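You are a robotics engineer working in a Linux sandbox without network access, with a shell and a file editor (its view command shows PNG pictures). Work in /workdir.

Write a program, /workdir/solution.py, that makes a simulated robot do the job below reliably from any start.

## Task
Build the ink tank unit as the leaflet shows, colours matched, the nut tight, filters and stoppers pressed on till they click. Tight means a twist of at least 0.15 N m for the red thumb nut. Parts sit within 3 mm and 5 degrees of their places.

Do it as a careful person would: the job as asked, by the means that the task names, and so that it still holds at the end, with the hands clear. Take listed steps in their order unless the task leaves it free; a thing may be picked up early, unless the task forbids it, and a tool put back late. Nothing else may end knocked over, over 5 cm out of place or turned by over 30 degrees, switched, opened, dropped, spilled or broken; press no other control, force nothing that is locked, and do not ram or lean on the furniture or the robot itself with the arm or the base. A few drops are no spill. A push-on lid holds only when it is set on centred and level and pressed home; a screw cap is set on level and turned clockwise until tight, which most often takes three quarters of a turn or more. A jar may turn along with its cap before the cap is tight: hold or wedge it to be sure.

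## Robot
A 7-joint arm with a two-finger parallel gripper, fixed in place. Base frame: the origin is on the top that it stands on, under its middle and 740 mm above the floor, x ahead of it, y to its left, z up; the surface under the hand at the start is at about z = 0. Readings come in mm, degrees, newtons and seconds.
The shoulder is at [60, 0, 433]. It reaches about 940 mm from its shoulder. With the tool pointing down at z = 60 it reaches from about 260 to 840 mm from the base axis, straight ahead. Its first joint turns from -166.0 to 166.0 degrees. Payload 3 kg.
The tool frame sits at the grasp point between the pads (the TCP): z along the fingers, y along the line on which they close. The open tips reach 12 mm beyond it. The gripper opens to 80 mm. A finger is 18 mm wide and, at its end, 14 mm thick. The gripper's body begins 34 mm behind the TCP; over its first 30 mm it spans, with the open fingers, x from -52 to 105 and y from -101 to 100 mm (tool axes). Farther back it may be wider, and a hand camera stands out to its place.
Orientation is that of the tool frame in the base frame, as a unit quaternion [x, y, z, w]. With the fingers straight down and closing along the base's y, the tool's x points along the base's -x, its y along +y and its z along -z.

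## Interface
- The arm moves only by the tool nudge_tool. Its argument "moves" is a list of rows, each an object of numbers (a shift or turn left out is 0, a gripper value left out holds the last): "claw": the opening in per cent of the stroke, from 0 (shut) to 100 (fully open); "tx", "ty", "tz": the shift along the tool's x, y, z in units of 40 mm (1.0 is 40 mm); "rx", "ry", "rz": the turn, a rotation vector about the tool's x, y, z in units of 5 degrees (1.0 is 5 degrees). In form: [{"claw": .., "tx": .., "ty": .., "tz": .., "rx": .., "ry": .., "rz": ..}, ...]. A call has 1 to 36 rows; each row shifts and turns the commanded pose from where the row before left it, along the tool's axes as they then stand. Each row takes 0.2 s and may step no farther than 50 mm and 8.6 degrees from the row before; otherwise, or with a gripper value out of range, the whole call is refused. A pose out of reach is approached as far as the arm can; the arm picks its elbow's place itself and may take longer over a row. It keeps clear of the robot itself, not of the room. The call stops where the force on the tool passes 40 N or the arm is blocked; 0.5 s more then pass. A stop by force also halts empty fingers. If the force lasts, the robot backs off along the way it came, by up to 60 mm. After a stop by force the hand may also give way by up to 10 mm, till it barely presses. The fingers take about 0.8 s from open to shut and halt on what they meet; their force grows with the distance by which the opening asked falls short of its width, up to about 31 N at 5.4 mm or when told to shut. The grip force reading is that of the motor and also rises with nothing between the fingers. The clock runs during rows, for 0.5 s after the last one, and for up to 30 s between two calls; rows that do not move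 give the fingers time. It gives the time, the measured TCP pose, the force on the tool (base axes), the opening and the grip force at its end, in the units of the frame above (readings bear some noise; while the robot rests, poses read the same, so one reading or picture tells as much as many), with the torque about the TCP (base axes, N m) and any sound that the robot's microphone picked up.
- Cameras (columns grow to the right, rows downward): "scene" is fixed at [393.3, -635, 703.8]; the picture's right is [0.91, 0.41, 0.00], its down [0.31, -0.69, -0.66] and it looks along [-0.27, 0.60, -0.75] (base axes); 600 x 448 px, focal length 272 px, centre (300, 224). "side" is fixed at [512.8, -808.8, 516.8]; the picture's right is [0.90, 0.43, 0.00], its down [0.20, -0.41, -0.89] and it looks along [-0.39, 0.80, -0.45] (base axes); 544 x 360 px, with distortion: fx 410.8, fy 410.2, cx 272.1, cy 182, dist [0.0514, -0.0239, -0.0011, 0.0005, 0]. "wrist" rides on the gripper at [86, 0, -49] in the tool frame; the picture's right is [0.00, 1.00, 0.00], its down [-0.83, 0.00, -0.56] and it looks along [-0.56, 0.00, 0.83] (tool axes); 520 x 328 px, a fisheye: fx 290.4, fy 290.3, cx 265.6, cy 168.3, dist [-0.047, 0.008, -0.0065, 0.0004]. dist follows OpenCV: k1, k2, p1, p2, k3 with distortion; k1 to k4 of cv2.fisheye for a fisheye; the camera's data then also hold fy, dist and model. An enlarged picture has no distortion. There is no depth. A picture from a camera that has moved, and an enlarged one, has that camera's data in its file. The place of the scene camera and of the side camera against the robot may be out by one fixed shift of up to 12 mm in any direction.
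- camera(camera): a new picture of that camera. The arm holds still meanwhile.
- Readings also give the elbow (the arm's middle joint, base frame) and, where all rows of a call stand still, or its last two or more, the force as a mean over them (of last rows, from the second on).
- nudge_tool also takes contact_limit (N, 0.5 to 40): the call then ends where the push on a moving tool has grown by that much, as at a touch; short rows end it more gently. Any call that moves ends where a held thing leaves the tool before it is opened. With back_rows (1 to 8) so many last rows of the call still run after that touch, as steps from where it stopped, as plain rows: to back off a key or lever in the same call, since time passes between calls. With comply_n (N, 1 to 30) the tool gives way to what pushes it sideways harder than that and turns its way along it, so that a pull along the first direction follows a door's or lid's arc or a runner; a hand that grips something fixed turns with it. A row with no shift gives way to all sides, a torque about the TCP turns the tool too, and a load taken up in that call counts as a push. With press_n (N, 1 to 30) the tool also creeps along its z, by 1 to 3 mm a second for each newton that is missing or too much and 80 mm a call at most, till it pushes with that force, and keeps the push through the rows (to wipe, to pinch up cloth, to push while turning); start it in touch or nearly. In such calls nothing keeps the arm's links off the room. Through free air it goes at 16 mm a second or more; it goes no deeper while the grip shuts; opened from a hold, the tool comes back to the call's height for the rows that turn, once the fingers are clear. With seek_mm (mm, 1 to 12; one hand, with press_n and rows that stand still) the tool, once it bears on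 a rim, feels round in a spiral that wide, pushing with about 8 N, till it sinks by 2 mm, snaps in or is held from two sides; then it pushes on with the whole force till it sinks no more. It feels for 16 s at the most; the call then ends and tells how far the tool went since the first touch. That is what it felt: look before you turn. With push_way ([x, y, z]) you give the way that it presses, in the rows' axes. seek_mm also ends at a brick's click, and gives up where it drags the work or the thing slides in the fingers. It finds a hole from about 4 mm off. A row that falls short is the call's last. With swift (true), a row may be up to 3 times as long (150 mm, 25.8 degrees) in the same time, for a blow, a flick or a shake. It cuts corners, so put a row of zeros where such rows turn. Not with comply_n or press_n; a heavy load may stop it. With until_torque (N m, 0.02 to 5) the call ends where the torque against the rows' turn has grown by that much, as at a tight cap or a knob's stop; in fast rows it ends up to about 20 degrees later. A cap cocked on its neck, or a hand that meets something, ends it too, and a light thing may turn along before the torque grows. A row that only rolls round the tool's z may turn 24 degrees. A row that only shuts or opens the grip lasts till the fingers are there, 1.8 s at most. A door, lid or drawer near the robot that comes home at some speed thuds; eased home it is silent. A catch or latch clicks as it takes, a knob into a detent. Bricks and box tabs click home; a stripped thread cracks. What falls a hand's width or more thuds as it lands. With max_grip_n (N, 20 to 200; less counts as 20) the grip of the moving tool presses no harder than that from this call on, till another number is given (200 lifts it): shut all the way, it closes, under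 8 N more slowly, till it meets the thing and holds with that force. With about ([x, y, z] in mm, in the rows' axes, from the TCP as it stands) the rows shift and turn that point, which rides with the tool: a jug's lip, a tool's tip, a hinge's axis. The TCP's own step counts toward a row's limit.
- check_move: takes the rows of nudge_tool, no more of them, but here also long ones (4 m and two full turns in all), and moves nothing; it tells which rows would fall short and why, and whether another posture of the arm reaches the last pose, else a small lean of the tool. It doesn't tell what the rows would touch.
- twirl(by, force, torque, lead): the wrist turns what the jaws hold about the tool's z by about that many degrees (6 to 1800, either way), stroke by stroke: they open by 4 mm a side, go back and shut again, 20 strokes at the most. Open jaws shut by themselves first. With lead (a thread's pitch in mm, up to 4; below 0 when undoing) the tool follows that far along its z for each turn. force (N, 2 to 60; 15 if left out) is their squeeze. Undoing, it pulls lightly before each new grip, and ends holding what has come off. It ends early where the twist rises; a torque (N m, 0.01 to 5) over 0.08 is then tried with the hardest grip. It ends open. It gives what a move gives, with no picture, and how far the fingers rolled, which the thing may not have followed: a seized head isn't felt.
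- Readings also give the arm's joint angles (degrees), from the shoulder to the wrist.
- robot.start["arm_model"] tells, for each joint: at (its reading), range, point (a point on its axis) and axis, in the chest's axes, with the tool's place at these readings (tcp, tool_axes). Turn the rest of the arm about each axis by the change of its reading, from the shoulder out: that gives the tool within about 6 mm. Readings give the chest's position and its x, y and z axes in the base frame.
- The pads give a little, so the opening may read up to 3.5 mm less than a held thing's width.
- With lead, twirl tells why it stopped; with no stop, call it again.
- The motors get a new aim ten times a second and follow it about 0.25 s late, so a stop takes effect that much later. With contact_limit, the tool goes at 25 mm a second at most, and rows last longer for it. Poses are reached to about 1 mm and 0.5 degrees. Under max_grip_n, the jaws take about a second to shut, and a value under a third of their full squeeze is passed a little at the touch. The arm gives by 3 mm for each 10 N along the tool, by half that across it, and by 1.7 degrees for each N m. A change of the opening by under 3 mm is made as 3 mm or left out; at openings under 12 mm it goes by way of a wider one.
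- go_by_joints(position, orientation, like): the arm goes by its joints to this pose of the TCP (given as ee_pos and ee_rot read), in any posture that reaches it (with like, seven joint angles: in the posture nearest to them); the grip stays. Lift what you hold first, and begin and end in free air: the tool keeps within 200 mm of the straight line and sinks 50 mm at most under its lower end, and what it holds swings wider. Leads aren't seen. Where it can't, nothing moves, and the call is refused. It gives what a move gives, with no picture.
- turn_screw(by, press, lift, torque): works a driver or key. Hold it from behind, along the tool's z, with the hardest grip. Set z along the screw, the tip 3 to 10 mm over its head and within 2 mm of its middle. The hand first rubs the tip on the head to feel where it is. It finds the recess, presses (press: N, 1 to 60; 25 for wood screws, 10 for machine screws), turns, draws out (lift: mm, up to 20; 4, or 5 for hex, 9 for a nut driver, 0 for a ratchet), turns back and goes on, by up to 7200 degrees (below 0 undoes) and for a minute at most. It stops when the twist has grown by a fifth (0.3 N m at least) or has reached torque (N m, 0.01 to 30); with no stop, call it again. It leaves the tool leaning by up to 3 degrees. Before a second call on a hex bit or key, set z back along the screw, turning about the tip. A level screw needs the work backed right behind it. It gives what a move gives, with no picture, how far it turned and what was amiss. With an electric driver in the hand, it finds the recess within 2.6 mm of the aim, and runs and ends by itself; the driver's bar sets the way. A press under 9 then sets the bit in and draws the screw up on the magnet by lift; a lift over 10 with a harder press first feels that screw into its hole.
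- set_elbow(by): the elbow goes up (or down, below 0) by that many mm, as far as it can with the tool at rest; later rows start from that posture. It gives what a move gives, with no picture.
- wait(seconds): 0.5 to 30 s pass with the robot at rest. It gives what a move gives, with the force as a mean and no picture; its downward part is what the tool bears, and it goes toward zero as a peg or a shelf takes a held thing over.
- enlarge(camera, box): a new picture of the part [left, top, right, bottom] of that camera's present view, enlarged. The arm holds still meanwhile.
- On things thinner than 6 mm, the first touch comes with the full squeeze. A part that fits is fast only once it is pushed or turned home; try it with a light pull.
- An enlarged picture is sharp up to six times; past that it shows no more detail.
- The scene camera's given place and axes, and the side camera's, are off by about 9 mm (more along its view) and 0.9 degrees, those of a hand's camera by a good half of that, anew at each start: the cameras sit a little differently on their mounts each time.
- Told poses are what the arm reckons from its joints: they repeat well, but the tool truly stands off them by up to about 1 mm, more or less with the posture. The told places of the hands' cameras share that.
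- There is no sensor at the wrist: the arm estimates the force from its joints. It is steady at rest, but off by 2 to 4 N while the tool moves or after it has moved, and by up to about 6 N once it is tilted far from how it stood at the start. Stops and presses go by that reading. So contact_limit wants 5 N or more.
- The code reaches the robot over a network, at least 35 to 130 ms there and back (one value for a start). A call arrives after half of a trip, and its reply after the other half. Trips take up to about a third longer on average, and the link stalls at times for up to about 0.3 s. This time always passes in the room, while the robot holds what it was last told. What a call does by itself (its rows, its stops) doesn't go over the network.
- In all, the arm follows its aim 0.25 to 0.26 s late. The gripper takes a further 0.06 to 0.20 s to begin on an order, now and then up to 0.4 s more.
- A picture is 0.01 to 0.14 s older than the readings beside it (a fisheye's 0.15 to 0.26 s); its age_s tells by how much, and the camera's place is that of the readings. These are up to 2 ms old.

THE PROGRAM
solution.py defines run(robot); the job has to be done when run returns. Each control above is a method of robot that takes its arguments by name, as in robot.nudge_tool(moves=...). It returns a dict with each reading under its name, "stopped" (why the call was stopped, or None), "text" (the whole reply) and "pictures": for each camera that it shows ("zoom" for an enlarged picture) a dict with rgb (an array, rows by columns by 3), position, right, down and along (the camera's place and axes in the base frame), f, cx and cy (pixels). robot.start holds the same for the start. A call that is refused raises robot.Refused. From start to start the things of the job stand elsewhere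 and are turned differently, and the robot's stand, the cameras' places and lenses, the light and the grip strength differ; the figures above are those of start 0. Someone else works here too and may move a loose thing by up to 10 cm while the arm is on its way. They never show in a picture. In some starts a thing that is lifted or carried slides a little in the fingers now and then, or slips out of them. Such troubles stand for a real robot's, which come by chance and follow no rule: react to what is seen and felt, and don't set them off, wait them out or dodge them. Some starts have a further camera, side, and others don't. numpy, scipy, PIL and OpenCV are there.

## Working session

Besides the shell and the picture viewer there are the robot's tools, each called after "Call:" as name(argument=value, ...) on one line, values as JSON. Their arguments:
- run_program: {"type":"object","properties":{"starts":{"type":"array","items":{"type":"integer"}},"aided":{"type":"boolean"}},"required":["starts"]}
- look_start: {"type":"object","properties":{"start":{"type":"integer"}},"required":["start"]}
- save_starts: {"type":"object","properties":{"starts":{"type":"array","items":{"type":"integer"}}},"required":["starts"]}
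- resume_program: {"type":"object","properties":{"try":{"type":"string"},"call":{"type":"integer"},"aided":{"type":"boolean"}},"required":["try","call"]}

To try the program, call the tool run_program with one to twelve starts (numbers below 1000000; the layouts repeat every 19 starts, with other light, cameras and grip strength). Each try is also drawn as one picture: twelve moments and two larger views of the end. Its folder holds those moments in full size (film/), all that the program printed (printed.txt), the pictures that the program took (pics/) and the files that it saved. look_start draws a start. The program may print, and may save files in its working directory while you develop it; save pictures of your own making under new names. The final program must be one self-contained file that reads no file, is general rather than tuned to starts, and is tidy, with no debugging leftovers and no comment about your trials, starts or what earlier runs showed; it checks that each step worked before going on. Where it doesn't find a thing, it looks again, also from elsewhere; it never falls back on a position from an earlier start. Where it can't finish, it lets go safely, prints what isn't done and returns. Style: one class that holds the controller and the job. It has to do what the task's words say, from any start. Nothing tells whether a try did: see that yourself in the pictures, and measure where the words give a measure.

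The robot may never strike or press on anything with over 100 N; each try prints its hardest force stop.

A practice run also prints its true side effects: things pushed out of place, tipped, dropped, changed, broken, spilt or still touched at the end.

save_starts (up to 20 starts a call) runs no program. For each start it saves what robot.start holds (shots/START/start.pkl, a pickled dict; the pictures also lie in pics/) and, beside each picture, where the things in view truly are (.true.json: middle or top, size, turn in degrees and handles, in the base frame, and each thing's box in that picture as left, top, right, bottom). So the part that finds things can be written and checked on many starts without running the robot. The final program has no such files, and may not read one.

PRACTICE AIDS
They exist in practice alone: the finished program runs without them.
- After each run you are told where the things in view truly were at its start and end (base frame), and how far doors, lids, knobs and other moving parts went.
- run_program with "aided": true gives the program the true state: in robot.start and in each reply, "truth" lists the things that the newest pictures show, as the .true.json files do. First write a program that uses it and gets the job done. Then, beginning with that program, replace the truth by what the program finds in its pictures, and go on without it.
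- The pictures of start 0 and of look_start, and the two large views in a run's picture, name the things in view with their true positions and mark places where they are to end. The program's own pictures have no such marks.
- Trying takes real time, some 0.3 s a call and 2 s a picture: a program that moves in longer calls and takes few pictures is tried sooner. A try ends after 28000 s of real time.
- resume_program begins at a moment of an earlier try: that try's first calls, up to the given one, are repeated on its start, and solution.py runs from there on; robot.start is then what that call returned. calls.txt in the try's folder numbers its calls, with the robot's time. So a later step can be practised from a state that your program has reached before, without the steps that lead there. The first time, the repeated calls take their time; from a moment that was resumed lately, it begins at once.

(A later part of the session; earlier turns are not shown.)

```bash
cd /workdir && ls && wc -l src/* && cat mk.sh && cat src/a_head.py src/b_shapes.py
```

```text
__pycache__
dev
mk.sh
pics
runs
shots
solution.py
src
start0
truth.py
  184 src/a_head.py
  200 src/b_shapes.py
  277 src/c_motion.py
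   50 src/d_look.py
  207 src/e_sight.py
  158 src/f_find.py
  193 src/g_plan.py
  299 src/h_job.py
 1568 total
#!/bin/bash
cd /workdir; cat src/[a-y]_*.py "$@" > solution.py; python3 -m py_compile solution.py
"""Builds the ink tank unit: tanks, clamp bar, thumb nut, air filters, stoppers.

Lengths are in mm, angles in degrees, poses are 4 x 4 matrices in the base frame.
"""
from contextlib import suppress
from functools import lru_cache
from itertools import compress, product
from types import SimpleNamespace

import cv2
import numpy as np
from scipy.spatial import ConvexHull
from scipy.spatial.transform import Rotation

COLOURS = ("cyan", "magenta", "yellow", "black")
HUES = {"magenta": -4.0, "red": 38.0, "wood": 66.0, "yellow": 85.0, "cyan": 217.0}

# The unit, in the holder's frame: x along the row of bays, y to the back, z up from the table.
BAY_X = dict(zip(COLOURS, (-77.8, -32.0, 32.0, 77.8)))
BAY_HALF, BAY_WALL, BAY_FLOOR, BAY_RIM = (20.5, 25.6), (2.5, 2.9), 10.0, 33.5
POST_TOP, STUD_TOP, THREAD_PITCH = 80.5, 105.0, 1.0
TANK_HALF, TANK_HEIGHT, TANK_ROUND, PORT_HEIGHT = (20.0, 25.0), 75.0, 2.0, 8.0
PORT_Y = {"stopper": -16.0, "filter": 16.0}
BAR_HALF, BAR_HOLE = (100.0, 6.5, 5.0), 3.7
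LEAFLET_WIDTH, LEAFLET_RUN, LEAFLET_TOP, LEAFLET_DEPTH = 420.0, 135.0, 265.0, 193.0
TABLE, TRAY_FLOOR, WOOD_TOP, CUPBOARD = 0.3, 6.3, 15.0, 760.0

# Turned parts, from their lower end up: radius, foot, top, chamfer at the foot and at the top.
TURNED = {
    "stopper": ((4.7, 0.0, 6.5, 1.2, 0.0), (8.0, 6.5, 19.5, 0.3, 1.5)),
    "filter": ((6.2, 0.0, 9.0, 0.5, 0.0), (8.5, 9.0, 19.0, 1.0, 1.0), (2.8, 19.0, 25.0, 0.0, 0.3)),
    "nut": ((12.3, 0.0, 15.0, 0.6, 0.6),),
}
MIDDLE = {"stopper": 11.0, "filter": 13.0, "nut": 7.5, "tank": 37.5, "holder": 15.0,
          "bar": 0.0, "leaflet": 0.0, "fingers": 0.0}

# For the search in pictures: its step for each kind of thing, and the points that it goes by if not the middle.
GRAIN = {"stopper": 2.0, "filter": 2.0, "nut": 2.5, "bar": 3.0, "holder": 3.0, "tank": 4.0,
         "leaflet": 10.0, "fingers": 1.5}
ANCHOR = {"holder": (BAY_X["magenta"], -36.0, 9.8), "leaflet": (0.0, 0.0, 0.0)}

# For a close look at each kind of thing: the camera's distance and the picture's span.
CLOSE_UP = {"stopper": (210, 90), "filter": (210, 90), "nut": (210, 90), "tank": (250, 170), "bar": (270, 270),
            "holder": (300, 290)}
# The share of an outline that must show for a thing to count as seen, and the half size of the chart of the table.
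SEEN, CHART = 0.5, 800

# For each kind of part: the heights along it at which the pads may take it, how far above its seat
# it first meets the unit, and the height above its seat from which it is sighted in.
GRIP_AT = {"stopper": (13, 15, 17, 19), "filter": (14, 16, 18, 20), "nut": (11.3,), "tank": (66, 71), "bar": (1,)}
ENTRY = {"stopper": 6.5, "filter": 8.0, "nut": 10.0, "tank": 23.5, "bar": 20.0}
HOVER = {"stopper": 35.0, "filter": 35.0, "nut": 40.0, "tank": 100.0, "bar": 55.0}

# Pushes in newtons, and the nut's twist in newton metres.
TOUCH, TIGHT = 7.0, 0.25
PRESS = {"stopper": 28.0, "filter": 28.0, "nut": 6.0, "tank": 12.0, "bar": 10.0}

# How many goes a part gets (one that ends in a slip counts a fifth), and how many may fail in a row.
MOST_TRIES, MOST_TROUBLES = 8, 25

# The hand, in the tool's frame.
PAD_Z, FINGER_TIP, CAMERA_SLANT = 3.3, 11.8, 34.0
PITCHES = (-26, -14, 0, 14, 28, 38, 44, 48, 52)
SLACK, RELEASE, APPROACH, SIGHT_GAP = 8.0, 4.0, 40.0, 40.0


def pose(shift=(0, 0, 0), turn=(0, 0, 0)):
    """A pose from a shift and a rotation vector."""
    matrix = np.eye(4)
    matrix[:3, :3] = Rotation.from_rotvec(turn, degrees=True).as_matrix()
    matrix[:3, 3] = shift
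    return matrix


def turn_of(matrix):
    """The rotation vector of a pose or of a stack of poses."""
    return Rotation.from_matrix(matrix[..., :3, :3]).as_rotvec(degrees=True)


def carry(matrix, points):
    """Points given in a pose's frame, in the frame that the pose is given in."""
    return np.asarray(points, float) @ matrix[:3, :3].T + matrix[:3, 3]


def unit(vector):
    vector = np.asarray(vector, float)
    return vector / (np.linalg.norm(vector, axis=-1, keepdims=True) + 1e-12)


def heading(vector):
    return np.degrees(np.arctan2(vector[1], vector[0]))


def raised(matrix, by):
    return pose((0, 0, by)) @ matrix


def swung(matrix, start, end, about):
    """The pose turned about a point by the least turn that takes one direction to another."""
    axis = np.cross(start, end)
    angle = np.degrees(np.arctan2(np.linalg.norm(axis), np.dot(start, end)))
    return pose(about, angle * unit(axis)) @ pose(-np.asarray(about)) @ matrix


def spun(matrix, step):
    """The pose turned about its own z by all multiples of the step."""
    return np.array([matrix @ pose(turn=(0, 0, angle)) for angle in range(0, 360, step)])


def hand_pose(place, yaw, pitch=0.0, roll=0.0):
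    """The tool pointing down with its camera trailing the heading yaw; pitch raises the camera."""
    return (pose(place, (0, 0, yaw)) @ pose(turn=(0, 180 + pitch, 0)) @ pose(turn=(roll, 0, 0)))


def turns(axis, angles):
    """Rotation matrices about one axis, for an array of angles."""
    skew, angles = np.cross(np.eye(3), axis), np.radians(angles)[..., None, None]
    return np.eye(3) + np.sin(angles) * skew + (1 - np.cos(angles)) * (skew @ skew)


def turned(matrices, vectors):
    return (matrices @ np.asarray(vectors)[..., None])[..., 0]


def angle_about(axis, start, end):
    """The turn about the axis that takes start towards end."""
    return np.degrees(np.arctan2(np.cross(start, end) @ axis, np.sum(start * end, -1) - (start @ axis) * (end @ axis)))


def two_angles(outer, inner, start, end, branch):
    """The turns about two square axes that take start to end (nan: none); branch is 1 or -1."""
    a, b = (end @ outer)[..., None], (start @ inner)[..., None]
    left = np.sum(start * start, -1, keepdims=True) - a * a - b * b
    between = a * outer + b * inner + branch * np.sqrt(np.where(left < -0.01, np.nan, np.abs(left))) * np.cross(outer, inner)
    return angle_about(outer, between, end), angle_about(inner, start, between)


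def box(low, high, frame=None, pad=0.0):
    """A box as its middle's pose and its half sizes."""
    low, high = np.array(low, float), np.array(high, float)
    middle = pose((low + high) / 2)
    return (middle if frame is None else frame @ middle), np.abs(high - low) / 2 + pad


def drum(radius, foot, top, frame=None, pad=0.0):
    """Four boxes that together make an eight-sided prism round a cylinder."""
    frame = np.eye(4) if frame is None else frame
    radius += pad
    return [box((-radius, -0.414 * radius, foot - pad), (radius, 0.414 * radius, top + pad),
                frame @ pose(turn=(0, 0, angle))) for angle in (0, 45, 90, 135)]


def corners(boxes):
    signs = np.array([(x, y, z) for x in (-1, 1) for y in (-1, 1) for z in (-1, 1)])
    return np.vstack([carry(frame, signs * half) for frame, half in boxes])


def box_gaps(frames, halves, others, most=40.0):
    """Least gap, up to `most`, between each of N sets of moving boxes and the other boxes."""
    gaps = np.full(len(frames), most)
    if not others or not len(frames):
        return gaps
    if len(frames) > 32:
        return np.concatenate([box_gaps(part, halves, others, most) for part in np.array_split(frames, 2)])
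    fixed, sizes = np.array([b[0] for b in others]), np.array([b[1] for b in others])
    spans = np.einsum("naij,aj->nai", np.abs(frames[..., :3, :3]), halves) + most
    extents = np.einsum("bij,bj->bi", np.abs(fixed[:, :3, :3]), sizes)
    middles = frames[..., :3, 3]
    near = np.all((fixed[:, :3, 3] - extents < (middles + spans).max(axis=(0, 1)))
                  & (fixed[:, :3, 3] + extents > (middles - spans).min(axis=(0, 1))), axis=1)
    fixed, sizes, extents = fixed[near], sizes[near], extents[near]
    offset = middles[:, :, None] - fixed[:, :3, 3]
    n, a, b = np.nonzero(np.all(np.abs(offset) < spans[:, :, None] + extents, axis=3))
    offset = np.einsum("pji,pj->pi", fixed[b, :3, :3], offset[n, a, b])
    own = np.einsum("pji,pjk->pki", fixed[b, :3, :3], frames[n, a, :3, :3])
    square = np.broadcast_to(np.eye(3), own.shape)
    crossed = np.cross(square[:, :, None], own[:, None]).reshape(-1, 9, 3)
    axes = unit(np.concatenate([square, own, crossed], axis=1))
    apart = (np.abs(axes @ offset[..., None]) - np.abs(axes) @ sizes[b][..., None]
             - np.abs(axes @ own.transpose(0, 2, 1)) @ halves[a][..., None])[..., 0]
    apart[np.linalg.norm(axes, axis=2) < 0.5] = -np.inf
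    np.minimum.at(gaps, n, apart.max(axis=1, initial=-np.inf))
    return gaps



def hidden(eye, points, boxes):
    """Which points lie in or behind one of the boxes, seen from the eye."""
    frames, halves = np.array([b[0] for b in boxes]), np.array([b[1] for b in boxes])
    start = np.einsum("bji,bj->bi", frames[:, :3, :3], eye - frames[:, :3, 3])[:, None]
    rays = (points - eye) @ frames[:, :3, :3] + 1e-9
    low, high = (-halves[:, None] - start) / rays, (halves[:, None] - start) / rays
    enter, leave = np.minimum(low, high).max(axis=2), np.maximum(low, high).min(axis=2)
    return np.any((0 < enter) & (enter < np.minimum(leave, 1)), axis=0)


def pierced(eye, points, planes, depth):
    """Which rays from the eye through the points enter a convex solid before `depth` times their length."""
    rates = (points - eye) @ planes[:, :3].T + 1e-9
    cuts = -(planes[:, :3] @ eye + planes[:, 3] + 0.1) / rates
    return np.where(rates < 0, cuts, 0).max(axis=1) < np.where(rates > 0, cuts, depth).min(axis=1).clip(max=depth)


def ring(radius, height, y=0.0):
    angles = np.radians(np.arange(0, 360, 15))
    return np.column_stack([radius * np.cos(angles), y + radius * np.sin(angles), np.full(24, height)])


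def solid(tone, points):
    """A convex piece of a thing that shows in a tone."""
    points = np.array(list(points), float)
    return SimpleNamespace(tone=tone, points=points, planes=np.unique(ConvexHull(points).equations.round(5), axis=0))


def patch(tone, points, facing):
    """A flat piece that shows from one side."""
    return SimpleNamespace(tone=tone, points=np.array(list(points), float), planes=None, facing=unit(facing))


def lathed(tone, radius, foot, top, lower=0.0, upper=0.0, y=0.0):
    return solid(tone, np.vstack([ring(radius - lower, foot, y), ring(radius, foot + lower, y),
                                  ring(radius, top - upper, y), ring(radius - upper, top, y)]))


def rounded(tone, half, height, radius):
    """A block with rounded edges."""
    signs = np.array(list(product((-1, 1), repeat=3)))
    core = signs * (np.array((*half, height / 2)) - radius) + (0, 0, height / 2)
    return solid(tone, (core[:, None] + signs[:, None] * radius * unit(signs[1:] > 0)).reshape(-1, 3))


@lru_cache(maxsize=None)
def pieces(kind, colour):
    """What a thing looks like."""
    up, front = (0, 0, 1), (0, -1, 0)
    if kind == "nut":
        return [lathed(colour, *TURNED[kind][0]), patch("dark", ring(3, 15), up), patch("dark", ring(3, 0), (0, 0, -1))]
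    if kind in TURNED:
        tones = ("white", colour, "white") if kind == "filter" else (colour, colour)
        return [lathed(tone, *part) for tone, part in zip(tones, TURNED[kind])]
    if kind == "bar":
        x, y, z = BAR_HALF
        return [patch("white", product((0.5 - x, x - 0.5), (0.1 - y, y - 0.1), [z]), up), patch("dark", ring(BAR_HOLE, z), up)]
    if kind == "fingers":
        x, back, tip, inner = 8.65, -4.5, 10.7, SIGHT_GAP / 2
        return [part for side in (-1, 1) for part in (
            patch("black", product([x], (side * inner, side * (inner + 9.33)), (back, tip)), (1, 0, 0)),
            patch("white", product([x], (side * (inner + 9.33), side * (inner + 14.2)), (back, tip)), (1, 0, 0)),
            patch("black", product((-x, x), (side * inner, side * (inner + 8.2)), [back]), (0, 0, -1)))]
    if kind == "leaflet":
        edges = ((0, 2), (LEAFLET_RUN, LEAFLET_TOP))
        return [patch("white", [(side * LEAFLET_WIDTH / 2, *edge) for side in (-1, 1) for edge in edges],
                      (0, -LEAFLET_TOP, LEAFLET_RUN))]
    if kind == "tank":
        top = TANK_HEIGHT + PORT_HEIGHT
        return [rounded(colour, TANK_HALF, TANK_HEIGHT, TANK_ROUND),
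                patch("edge", product(*((0.5 - half, half - 0.5) for half in TANK_HALF), [TANK_HEIGHT - 0.5]), up),
                lathed("edge", 7.5, TANK_HEIGHT, top, 0, 0.5, PORT_Y["stopper"]),
                lathed("edge", 3.0, TANK_HEIGHT, top, 0, 0.7, PORT_Y["filter"]),
                patch("dark", ring(4.9, top, PORT_Y["stopper"]), up),
                patch("white", product((-13, 13), [-TANK_HALF[1] - 0.1], (33, 68)), front)]
    x, y = np.add(BAY_HALF, BAY_WALL)
    found = [rounded("black", (115, 45), 9.2, 1.5),
             lathed("dark", 5, 8, POST_TOP), lathed("dark", 3, POST_TOP, STUD_TOP, 0, 1)]
    for side in (-1, 1):
        ends = side * (BAY_X["yellow"] - x), side * (BAY_X["black"] + x)
        found += [solid(None, product(ends, (-y, y), (8, BAY_RIM))), patch("white", product(ends, (-y, y), [BAY_RIM]), up)]
    for tone, middle in BAY_X.items():
        found.append(patch("dark", product(middle + BAY_HALF[0] * np.array((-1, 1)), (-BAY_HALF[1], BAY_HALF[1]), [BAY_RIM]), up))
        found.append(patch(tone, product((middle - 17, middle + 17), [-y - 0.2], (16, 29)), front))
        if tone in HUES:
            found.append(patch(tone, product((middle - 17, middle + 17), (-41, -30.7), [9.8]), up))
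    return found


def chroma(logs):
    """The colour of pixels, given by the logarithms of red, green and blue, as complex numbers."""
    return logs @ np.array([0.707 + 0.408j, -0.707 + 0.408j, -0.816j], np.complex64)


def toned(logs, tone):
    """How strongly pixels show a tone."""
    if tone in HUES:
        along = chroma(logs) * np.exp(-1j * np.radians(HUES[tone])).astype(np.complex64)
        return 0.5 * np.maximum(along.real - 2 * np.abs(along.imag), 0)
    return logs @ np.full(3, 1 / 3 if tone == "white" else -1 / 3, np.float32)


def eye_of(picture):
    """A picture's camera as a pose: x to the right, y down, z along the view."""
    eye = pose(picture["position"])
    eye[:3, :3] = Rotation.from_matrix(np.array([picture[key] for key in ("right", "down", "along")]).T).as_matrix()
    return eye


def project(view, points):
    """Pixels and depths of points."""
    local = (points - view.eye[:3, 3]) @ view.eye[:3, :3]
    return view.centre + view.f * local[..., :2] / np.maximum(local[..., 2:], 1), local[..., 2]


def on_plane(view, pixels, height):
    """The points at a height that pixels show."""
    rays = (pixels - view.centre) @ view.eye[:3, :2].T + view.f * view.eye[:3, 2]
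    return view.eye[:3, 3] + rays * (height - view.eye[2, 3]) / np.minimum(rays[..., 2:], -1)


def in_picture(view, pixels, margin=4):
    return np.all((pixels >= margin) & (pixels < np.array(view.logs.shape[1::-1]) - margin), axis=-1)


def outline(view, thing, frame, spacing):
    """Points on the contours that a thing shows at a pose: places, pixels, outward normals and tones."""
    eye, parts = carry(np.linalg.inv(frame), view.eye[:3, 3]), pieces(thing.kind, thing.colour)
    places, normals, tones = [np.zeros((0, 3))], [np.zeros((0, 2))], []
    for part in parts:
        if part.tone is None or part.planes is None and unit(eye - part.points.mean(axis=0)) @ part.facing < 0.17:
            continue
        pixels, depths = project(view, carry(frame, part.points))
        if depths.min() < 2:
            continue
        loop = cv2.convexHull(pixels.astype(np.float32), returnPoints=False)[:, 0]
        sides = part.points[np.roll(loop, -1)] - part.points[loop]
        lengths = np.linalg.norm(pixels[np.roll(loop, -1)] - pixels[loop], axis=1) * depths.mean() / view.f + 1e-9
        count = int(np.clip(lengths.sum() / spacing, 10, 150))
        along = (np.arange(count) + 0.5) / count * lengths.sum()
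        side = np.searchsorted(np.cumsum(lengths), along)
        points = part.points[loop[side]] + sides[side] * (1 - (np.cumsum(lengths)[side] - along) / lengths[side])[:, None]
        keep = np.ones(count, bool)
        for other in parts:
            if other is not part and other.planes is not None:
                keep &= ~pierced(eye, points, other.planes, 9.0 if other.tone == part.tone in COLOURS else 1.0)
        places.append(carry(frame, points[keep]))
        normals.append(unit(pixels[np.roll(loop, -1)] - pixels[loop])[side[keep], ::-1] * (1, -1))
        tones += [part.tone] * keep.sum()
    places = np.vstack(places)
    return SimpleNamespace(places=places, pixels=project(view, places)[0], normals=np.vstack(normals), tones=np.array(tones, str))


def contrasts(view, contour, shifts, width):
    """How well the tones inside and outside a contour agree with the picture, for each shift of it (-1 to 1)."""
    total, weight = np.zeros(len(shifts), np.float32), 1e-6
    for tone in set(contour.tones):
        key = tone, int(round(2 * np.log2(width)))
        if key not in view.blurred:
            image = toned(view.logs, tone)
            if tone in ("black", "white"):
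                image = image - 1.5 * np.maximum(np.abs(chroma(view.logs)) - 0.2, 0)
            image = cv2.GaussianBlur(image, (0, 0), width / 2.5)
            view.blurred[key] = np.pad(image, 1, constant_values=np.nan)
        image, some = view.blurred[key], contour.tones == tone
        sides = []
        for way in (-width, width):
            grid = (shifts[:, None] + contour.pixels[some] + way * contour.normals[some] + 1.5).astype(np.int32)
            sides.append(image[grid[..., 1].clip(0, image.shape[0] - 1), grid[..., 0].clip(0, image.shape[1] - 1)])
        step = np.nan_to_num(sides[0] - sides[1])
        step = np.abs(step) if tone == "edge" else step
        total += np.mean(step / (np.abs(step) + 0.1), axis=1) * np.sqrt(some.sum())
        weight += np.sqrt(some.sum())
    return total / weight


def edges(view, contour, reach):
    """For each contour point, how far out along its normal the best edge of its tone lies, and its strength (0 to 1)."""
    steps = np.arange(-np.ceil(reach) - 3, np.ceil(reach) + 3.1, 0.5)
    grid = contour.pixels[:, None] + steps[:, None] * contour.normals[:, None]
    sideways = contour.normals[:, None, ::-1] * (1.5, -1.5)
    logs = sum(cv2.remap(view.logs, (grid + way * sideways).astype(np.float32), None, cv2.INTER_LINEAR,
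                         borderMode=cv2.BORDER_REPLICATE) for way in (-1, 0, 1)) / 3
    slopes, steps = np.zeros((len(grid), len(steps) - 4)), steps[2:-2]
    for tone in set(contour.tones):
        some = contour.tones == tone
        profile = toned(logs[some], tone)
        slope = profile[:, :-4] - profile[:, 4:]
        slopes[some] = slope if tone in HUES else np.maximum(slope, -slope if tone == "edge" else -0.4 * slope)
    peaks = np.where((slopes > 0.02) & (slopes >= np.roll(slopes, 1, 1)) & (slopes > np.roll(slopes, -1, 1)), slopes, 0)
    neutral = np.isin(contour.tones, ("black", "white"))
    peaks[neutral] *= np.abs(chroma(logs[neutral, :-4])) < 0.45
    each = np.arange(len(grid))
    best = np.argmax(np.sqrt(peaks) * np.exp(-0.5 * (steps / reach) ** 2) * (np.abs(steps) <= reach), axis=1)
    changes = np.exp(logs[:, :-4]) - np.exp(logs[:, 4:])
    weights = np.maximum(np.sum(changes * changes[each, best][:, None], axis=2), 1e-6) ** 3
    weights *= np.abs(steps - steps[best, None]) <= 2.5
    return weights @ steps / weights.sum(axis=1), np.minimum(peaks[each, best] / 0.06, 1)
```

```bash
cd /workdir && cat src/c_motion.py src/d_look.py
```

```text
class InkUnitBuilder:
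    """The controller (kinematics, planning, moves, sight) and the job."""

    def __init__(self, robot):
        self.robot = robot
        names = [("holder", "holder", "magenta"), ("leaflet", "leaflet", None)]
        names += [(f"{colour} tank", "tank", colour) for colour in COLOURS] + [("thumb nut", "nut", "red")]
        names += [(f"{colour} {kind}", kind, colour) for kind in ("filter", "stopper") for colour in COLOURS]
        self.things = {name: SimpleNamespace(name=name, kind=kind, colour=colour, pose=None, grip=None, width=None,
                                             doubt=5.0, tries=0, begun=False, seated=False)
                       for name, kind, colour in names + [("clamp bar", "bar", None)]}
        self.holder, self.leaflet = self.things["holder"], self.things["leaflet"]
        self.table = [box((-3000, -3000, -500), (3000, 3000, 0))]
        self.wood, self.woodwork, self.known_ground = np.zeros((2 * CHART, 2 * CHART), np.uint8), [], None
        self.held, self.clicked = None, False
        self.note(robot.start)
        self.lens = robot.start["pictures"]["wrist"]
        self.camera = np.linalg.inv(self.tool) @ eye_of(self.lens)
        self.mount = np.zeros(6)
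        model = robot.start["arm_model"]
        chest = np.array(robot.start["chest position"], float)
        self.zero, self.limits = np.array(model["at"]), np.array(model["range"])
        self.pivots, self.axes = np.array(model["point"]) + chest, unit(model["axis"])
        self.zero_tool = pose(np.array(model["tcp"]) + chest)
        self.zero_tool[:3, :3] = Rotation.from_matrix(np.array(model["tool_axes"]).T).as_matrix()

    def note(self, reply):
        """Keeps the readings of a reply. A hard knock or a loss ends whatever was being done."""
        self.tool = pose(reply["ee_pos"])
        self.tool[:3, :3] = Rotation.from_quat(reply["ee_rot"]).as_matrix()
        self.joints = np.array(reply["joint angles"], float)
        self.gap = reply["finger_gap"]
        self.clicked |= "snap" in str(reply.get("heard"))
        if any(words in str(reply.get("stopped")) for words in ("passed its limit", "left the tool")):
            raise RuntimeError(reply["stopped"].split(";")[0])
        return reply

    # ------------------------------------------------------------------ kinematics

    def forward(self, joints):
        """Tool poses, joint pivots and joint axes for rows of joint angles."""
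        moved = np.tile(np.eye(4), (len(joints), 1, 1))
        pivots, axes = [], []
        for angles, pivot, axis in zip((joints - self.zero).T, self.pivots, self.axes):
            pivots.append(moved[:, :3, :3] @ pivot + moved[:, :3, 3])
            axes.append(moved[:, :3, :3] @ axis)
            step = np.tile(np.eye(4), (len(joints), 1, 1))
            step[:, :3, :3] = turns(axis, angles)
            step[:, :3, 3] = pivot - step[:, :3, :3] @ pivot
            moved = moved @ step
        return moved @ self.zero_tool, np.stack(pivots, 1), np.stack(axes, 1)

    def follow(self, goals, seeds):
        """Joint angles near the seeds for tool poses, and which of the poses they reach."""
        goals = np.array(goals)
        joints = np.array(np.broadcast_to(seeds, (len(goals), 7)), float)
        for _ in range(25):
            tools, pivots, axes = self.forward(joints)
            miss = np.hstack([(goals[:, :3, 3] - tools[:, :3, 3]) / 250,
                              np.radians(turn_of(goals @ np.linalg.inv(tools)))])
            if np.abs(miss).max() < 1e-4:
                break
            jacobian = np.concatenate([np.cross(axes, tools[:, None, :3, 3] - pivots) / 250, axes], 2)
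            normal = jacobian.transpose(0, 2, 1) @ jacobian + 2e-4 * np.eye(6)
            step = np.degrees(jacobian @ np.linalg.solve(normal, miss[..., None]))[..., 0]
            joints += step / np.maximum(1, np.abs(step).max(axis=1, keepdims=True) / 15)
            joints = np.clip(joints, self.limits[:, 0] + 1, self.limits[:, 1] - 1)
        return joints, np.linalg.norm(miss, axis=1) < 0.003

    def solutions(self, goals):
        """For each tool pose a row of postures that reach it, spread over the last joint's range, with costs."""
        shoulder, elbow, wrist, flange = self.pivots[[1, 3, 5, 6]]
        axes, moved = self.axes, (np.array(goals) @ np.linalg.inv(self.zero_tool))[:, None]
        roll = np.arange(self.limits[6, 0] + 8, self.limits[6, 1] - 7, 6.0) - self.zero[6]
        turn = moved[..., :3, :3] @ turns(axes[6], -roll)
        reach = turned(moved[..., :3, :3], flange) + moved[..., :3, 3] + turned(turn, wrist - flange) - shoulder
        fore, upper = wrist - elbow, shoulder - elbow
        cosine = (fore @ fore + upper @ upper - np.sum(reach * reach, -1)) / (2 * np.linalg.norm(fore) * np.linalg.norm(upper))
        folded = angle_about(axes[3], fore, upper)
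        bend = folded - np.sign(folded) * np.degrees(np.arccos(np.where(np.abs(cosine) < 0.99, cosine, np.nan)))
        found = []
        for wrist_branch in (1, -1):
            twist, tilt = two_angles(axes[4], axes[5], -turned(np.swapaxes(turn, -1, -2), reach),
                                     turned(turns(axes[3], -bend), upper) - fore, wrist_branch)
            rest = turn @ turns(axes[5], -tilt) @ turns(axes[4], -twist) @ turns(axes[3], -bend)
            for shoulder_branch in (1, -1):
                pan, lean = two_angles(axes[0], axes[1], axes[2], turned(rest, axes[2]), shoulder_branch)
                swivel = angle_about(axes[2], axes[1], turned(turns(axes[1], -lean) @ turns(axes[0], -pan) @ rest, axes[1]))
                found.append(np.stack([pan, lean, swivel, bend, twist, tilt, roll + 0 * pan], -1))
        middle = self.limits.mean(axis=1)
        joints = (np.concatenate(found, 1) + self.zero - middle + 180) % 360 - 180 + middle
        room = self.room(joints)
        costs = (np.sum(12 / np.maximum(room, 1), -1) + (joints[..., 2] / 45) ** 2 + (joints[..., 4] / 90) ** 2
                 + np.maximum(-joints[..., 1] - 20, 0) / 5 + np.maximum(joints[..., 4] - 90, 0) / 10)
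        allowed = (room.min(axis=-1) > 3.5) & (np.abs(joints[..., 2]) < 85) & (joints[..., 1] > -35)
        return joints, np.where(allowed, costs, np.inf)

    def room(self, joints):
        """How far joints are from their limits."""
        return np.minimum(joints - self.limits[:, 0], self.limits[:, 1] - joints)

    def postures(self, tools, boxes, rise=0.0):
        """The best posture at `rise` above each tool pose from which the arm can come down to it, and its cost."""
        low, costs = self.solutions(tools)
        high, high_costs = self.solutions(raised(tools, rise)) if rise else (low, costs)
        costs = np.maximum(costs, high_costs) + np.nan_to_num(np.abs(high - low).max(axis=-1), nan=np.inf) ** 2 / 900
        row, some = np.nonzero(costs < np.minimum(costs.min(axis=1, keepdims=True) + 2.5, 1e3))
        gaps = np.minimum(self.arm_clearance(low[row, some], boxes), self.arm_clearance(high[row, some], boxes))
        total = np.full(costs.shape, np.inf)
        total[row, some] = np.where(gaps > 0, costs[row, some] + 10 / np.maximum(gaps, 1), np.inf)
        return high[np.arange(len(high)), total.argmin(axis=1)], total.min(axis=1)

    # ------------------------------------------------------------------ clearance

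    @staticmethod
    def solids(kind, frame, pad=0.0):
        """The boxes that a thing of this kind fills; with the leaflet go the wall behind it and the cupboard above."""
        if kind in TURNED:
            return [b for radius, foot, top, _, _ in TURNED[kind] for b in drum(radius, foot, top, frame, pad)]
        if kind == "bar":
            return [box(-np.array(BAR_HALF), BAR_HALF, frame, pad)]
        if kind == "tank":
            (x, y), top = TANK_HALF, TANK_HEIGHT + PORT_HEIGHT
            return [box((-x, -y, 0), (x, y, TANK_HEIGHT), frame, pad),
                    box((-3, PORT_Y["filter"] - 3, TANK_HEIGHT), (3, PORT_Y["filter"] + 3, top), frame, pad),
                    *drum(7.5, TANK_HEIGHT, top, frame @ pose((0, PORT_Y["stopper"], 0)), pad)]
        if kind == "holder":
            return [box((-115, -45, 0), (115, 45, BAY_FLOOR), frame, pad),
                    box((-101, -28.5, 0), (101, 28.5, BAY_RIM), frame, pad),
                    box((-5, -5, 0), (5, 5, POST_TOP), frame, pad), box((-3, -3, 0), (3, 3, STUD_TOP), frame, pad)]
        slope = np.degrees(np.arctan2(LEAFLET_TOP, LEAFLET_RUN))
        half, length = LEAFLET_WIDTH / 2, np.hypot(LEAFLET_RUN, LEAFLET_TOP)
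        return [box((-half, 0, -110), (half, length, 0), frame @ pose(turn=(slope, 0, 0)), pad + 6),
                box((-2000, LEAFLET_DEPTH - 20, -100), (2000, 1000, 2000), frame),
                box((-2000, LEAFLET_DEPTH - 400, CUPBOARD), (2000, 1000, 2000), frame)]

    def obstacles(self, *ignored):
        """The boxes of the robot's stand, the trays' woodwork and all things but the ignored and the held one."""
        boxes = [*self.woodwork, box((-212, -142, 62), (147, 217, 102)), box((-100, -95, 100), (100, 95, 125)),
                 box((-220, 120, 100), (-120, 220, 1500)), *drum(125, 0, 62),
                 *drum(72, 100, 300, pose(self.pivots[0] * (1, 1, 0))),
                 *drum(95, 300, 490, pose(self.pivots[0] * (1, 1, 0)))]
        for thing in self.things.values():
            if thing.pose is not None and thing is not self.held and all(thing is not i for i in ignored):
                boxes += self.solids(thing.kind, thing.pose, thing.doubt)
        return boxes

    @staticmethod
    def hand_boxes(opening, closed=None):
        """The hand's boxes, with a margin on all but the fingers, which may sweep to `closed`."""
        inner, outer = (opening if closed is None else closed) / 2, opening / 2
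        boxes = [box((-19, -101, -60), (19, 101, -34), pad=2), box((-26, -101, -80), (26, 101, -48), pad=2),
                 box((-32, -104, -140), (32, 104, -66), pad=3), box((-52, -18, -76), (-20, 18, -42), pad=2),
                 box((-17, -16, -26), (17, 16, 1), pose((86, 0, -49), (0, -34, 0)), 4),
                 box((20, -8, -100), (90, 8, -66), pad=3), box((-48, -48, -262), (48, 48, -100), pad=6)]
        for side in (1, -1):
            boxes += [box((-8.7, side * inner, -6), (8.7, side * (outer + 14.2), FINGER_TIP)),
                      box((-9.5, side * (inner + 6), -14), (9.5, side * (outer + 19), -6)),
                      box((-10.5, side * (inner + 6), -34), (10.5, side * (outer + 26), -14))]
        return boxes

    def clearance(self, tools, boxes, opening, closed=None, load=(), most=25.0):
        """Least gap between the boxes and the hand with its load, for each tool pose."""
        parts = self.hand_boxes(opening, closed) + list(load)
        frames = np.reshape(tools, (-1, 1, 4, 4)) @ np.array([part[0] for part in parts])
        return box_gaps(frames, np.array([part[1] for part in parts]), boxes, most)

    def arm_clearance(self, joints, boxes):
        """Least gap between the boxes and the forearm, which bulges to one side at the wrist, for each posture."""
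        _, pivots, axes = self.forward(joints)
        frames = np.tile(np.eye(4), (len(joints), 1, 1, 1))
        frames[:, 0, :3, :3] = np.stack([np.cross(axes[:, 5], axes[:, 4]), axes[:, 5], axes[:, 4]], 2)
        frames[:, 0, :3, 3] = pivots[:, 5] + 38 * axes[:, 5] - 75 * axes[:, 4]
        return box_gaps(frames, np.array([(52.0, 94.0, 126.0)]), boxes + self.table, 25.0)

    def load(self):
        """The held thing's boxes in the tool's frame."""
        return self.solids(self.held.kind, self.held.grip, 1.0) if self.held else []

    # ------------------------------------------------------------------ moves

    def rows(self, goal, step=30.0, turn=6.0, start=None):
        """Rows that lead straight to the goal."""
        change = np.linalg.inv(self.tool if start is None else start) @ goal
        shift, twist = change[:3, 3], turn_of(change)
        count = int(np.ceil(max(np.linalg.norm(shift) / step, np.linalg.norm(twist) / turn, 1e-6)))
        rows = []
        for done in range(count):
            local = pose(turn=twist * done / count)[:3, :3].T @ shift
            values = np.concatenate([local / 40, twist / 5]) / count
            rows.append(dict(zip(("tx", "ty", "tz", "rx", "ry", "rz"), values.tolist())))
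        return rows

    def nudge(self, rows, **options):
        for first in range(0, len(rows), 36):
            reply = self.note(self.robot.nudge_tool(moves=rows[first:first + 36], **options))
            if reply["stopped"]:
                break
        return reply

    def line(self, goal, step=30.0):
        if self.nudge(self.rows(goal, step))["stopped"]:
            raise RuntimeError("the arm was held up")

    def rest(self):
        self.note(self.robot.wait(seconds=0.5))

    def set_opening(self, opening):
        self.nudge([{"claw": float(np.clip(opening / 0.8, 0, 100))}])

    def go(self, joints):
        if not self.travel(joints):
            raise RuntimeError("I find no clear way for the arm")

    def path_gaps(self, stations, boxes):
        """Gaps along straight joint moves through the stations."""
        path = []
        for first, second in zip(stations, stations[1:]):
            ends = self.forward(np.array([first, second]))[0][:, :3, 3]
            count = 3 + int(np.abs(second - first).max() / 6 + np.linalg.norm(ends[1] - ends[0]) / 20)
            path.append(np.linspace(first, second, count))
        path = np.vstack(path)
        return np.minimum(self.clearance(self.forward(path)[0], boxes, self.gap, load=self.load()),
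                          self.arm_clearance(path, boxes))

    def route(self, joints):
        """Stations of a clear way by the joints from here to there, or None."""
        boxes = self.obstacles() + self.table
        ends = np.array([self.joints, joints])
        tools = self.forward(ends)[0]
        ways = [[]]
        for height in (150, 200, 260, 330, 400):
            lifts = [raised(tool, max(0.0, height - tool[2, 3])) for tool in tools]
            above, reached = self.follow(lifts, ends)
            for side in np.flatnonzero(~reached):
                lifts[side][:2, 3] = self.pivots[0, :2] + 450 * unit(lifts[side][:2, 3] - self.pivots[0, :2])
                above[side] = self.follow([lifts[side]], ends[side])[0][0]
            between = np.array([0, -10, 0, 145, 0, 45, 0]) + above.mean(axis=0) * (1, 0, 0, 0, 0, 0, 1)
            between[0] += above[:, 2].mean()
            ways += [[above[0]], [above[1]], list(above), [above[0], between, above[1]]]
        best, best_gap = None, 0.0
        for way in ways:
            stations = [ends[0], *way, ends[1]]
            gaps = self.path_gaps(stations, boxes)
            count = np.arange(len(gaps))
            wanted = np.minimum(np.minimum(gaps[0] - 1 + 2 * count, gaps[-1] - 1 + 2 * count[::-1]), 25)
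            if np.all(gaps >= wanted):
                return stations
            least = np.min(gaps - np.minimum(wanted, min(gaps[0], gaps[-1], 9) - 1.5))
            if least > best_gap:
                best, best_gap = stations, least
        return best

    def hop(self, joints, halvings=3):
        """One straight move by the joints, made in halves if it is refused. Tells whether it got there."""
        goal = self.forward(joints[None])[0][0]
        try:
            reply = self.note(self.robot.go_by_joints(
                position=goal[:3, 3].tolist(), like=joints.tolist(),
                orientation=Rotation.from_matrix(goal[:3, :3]).as_quat().tolist()))
        except self.robot.Refused:
            return halvings > 0 and all(self.hop(end, halvings - 1) for end in ((self.joints + joints) / 2, joints))
        if reply["stopped"]:
            raise RuntimeError("the arm was held up")
        return True

    def travel(self, joints):
        """Goes by the joints to a posture, round all known things. Tells whether it got there."""
        stations = self.route(joints)
        if stations is None:
            return False
        for first, second in zip(stations, stations[1:]):
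            hops = int(np.ceil(np.max((np.abs(second - first) - 0.5) / (50, 50, 50, 50, 50, 50, 100 if self.held else 400))))
            if not all(self.hop(end) for end in np.linspace(first, second, hops + 1)[1:]):
                return False
        return True

    # ------------------------------------------------------------------ pictures

    def look(self, target, span):
        """An enlarged picture from the hand's camera that covers `span` round the target."""
        self.rest()
        lens, local = self.lens, carry(np.linalg.inv(self.tool @ self.camera), target)
        angle = np.arctan2(np.linalg.norm(local[:2]), local[2])
        radius = lens["f"] * angle * (1 + np.dot(lens["dist"], angle ** np.arange(2, 9, 2)))
        size = np.array(lens["rgb"].shape[1::-1])
        half = np.clip(lens["f"] * np.arctan2(span / 2, np.linalg.norm(local)), size[0] / 12, size[1] / 2)
        middle = np.clip((lens["cx"], lens["cy"]) + radius * unit(local[:2]), half, size - half)
        window = [int(round(value)) for value in (*(middle - half), *(middle + half))]
        picture = self.robot.enlarge(camera="wrist", box=window)["pictures"]["zoom"]
        hand = [(self.tool @ frame, half + 1) for frame, half in self.hand_boxes(self.gap)[-6:]]
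        logs = np.log(cv2.GaussianBlur(picture["rgb"].astype(np.float32), (0, 0), 0.8) + 12)
        return self.settle_eye(SimpleNamespace(logs=logs, blurred={}, told=eye_of(picture), tool=self.tool, hand=hand,
                                               f=picture["f"], centre=np.array((picture["cx"], picture["cy"])) - 0.5))

    def face(self, target, distance, slants, unlike=(), ignored=(), towards=None):
        """Takes the camera to a clear view of the target, at one of the slants from the vertical.

        It shuns the lines of sight of the views `unlike` and favours the heading `towards`. Tells whether it got there.
        """
        tools, eyes = [], []
        for yaw, (slant, aside) in product(range(0, 360, 20), slants):
            tool = hand_pose((0, 0, 0), yaw, CAMERA_SLANT - slant - aside)
            eye = tool @ self.camera @ pose(turn=(aside, 0, 0))
            tools.append(pose(target - carry(eye, (0, 0, distance))) @ tool)
            eyes.append(target - distance * eye[:3, 2])
        tools, boxes = np.array(tools), self.obstacles()
        sights = unit(target - np.array(eyes))
        joints, costs = self.postures(tools, boxes)
        costs += np.abs(joints - self.joints) @ (2, 1, 1, 1, 1, 1, 0.5) / 100
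        costs[self.clearance(tools, boxes + self.table, self.gap, load=self.load()) < 15] = np.inf
        around, screens = target + 10 * np.array([(0, 0, 0), (1, 0, 0), (-1, 0, 0), (0, 1, 0), (0, -1, 0)]), self.screens(*ignored)
        costs += [20 * hidden(eye, around, screens).mean() for eye in eyes]
        for view in unlike:
            apart = np.degrees(np.arccos(np.clip(sights @ unit(target - view.told[:3, 3]), -1, 1)))
            costs += np.maximum(45 - apart, 0) / 3
        if towards is not None:
            costs += 6 * (1 - unit(sights[:, :2]) @ unit(towards[:2]))
        return any(costs[index] < np.inf and self.travel(joints[index]) for index in np.argsort(costs)[:6])

    def screens(self, *ignored):
        """The boxes that may hide a thing from the camera."""
        boxes = self.obstacles(*ignored)[len(self.woodwork):]
        if all(thing is not self.held for thing in ignored):
            boxes += [(self.tool @ frame, half) for frame, half in self.load()]
        return boxes
```

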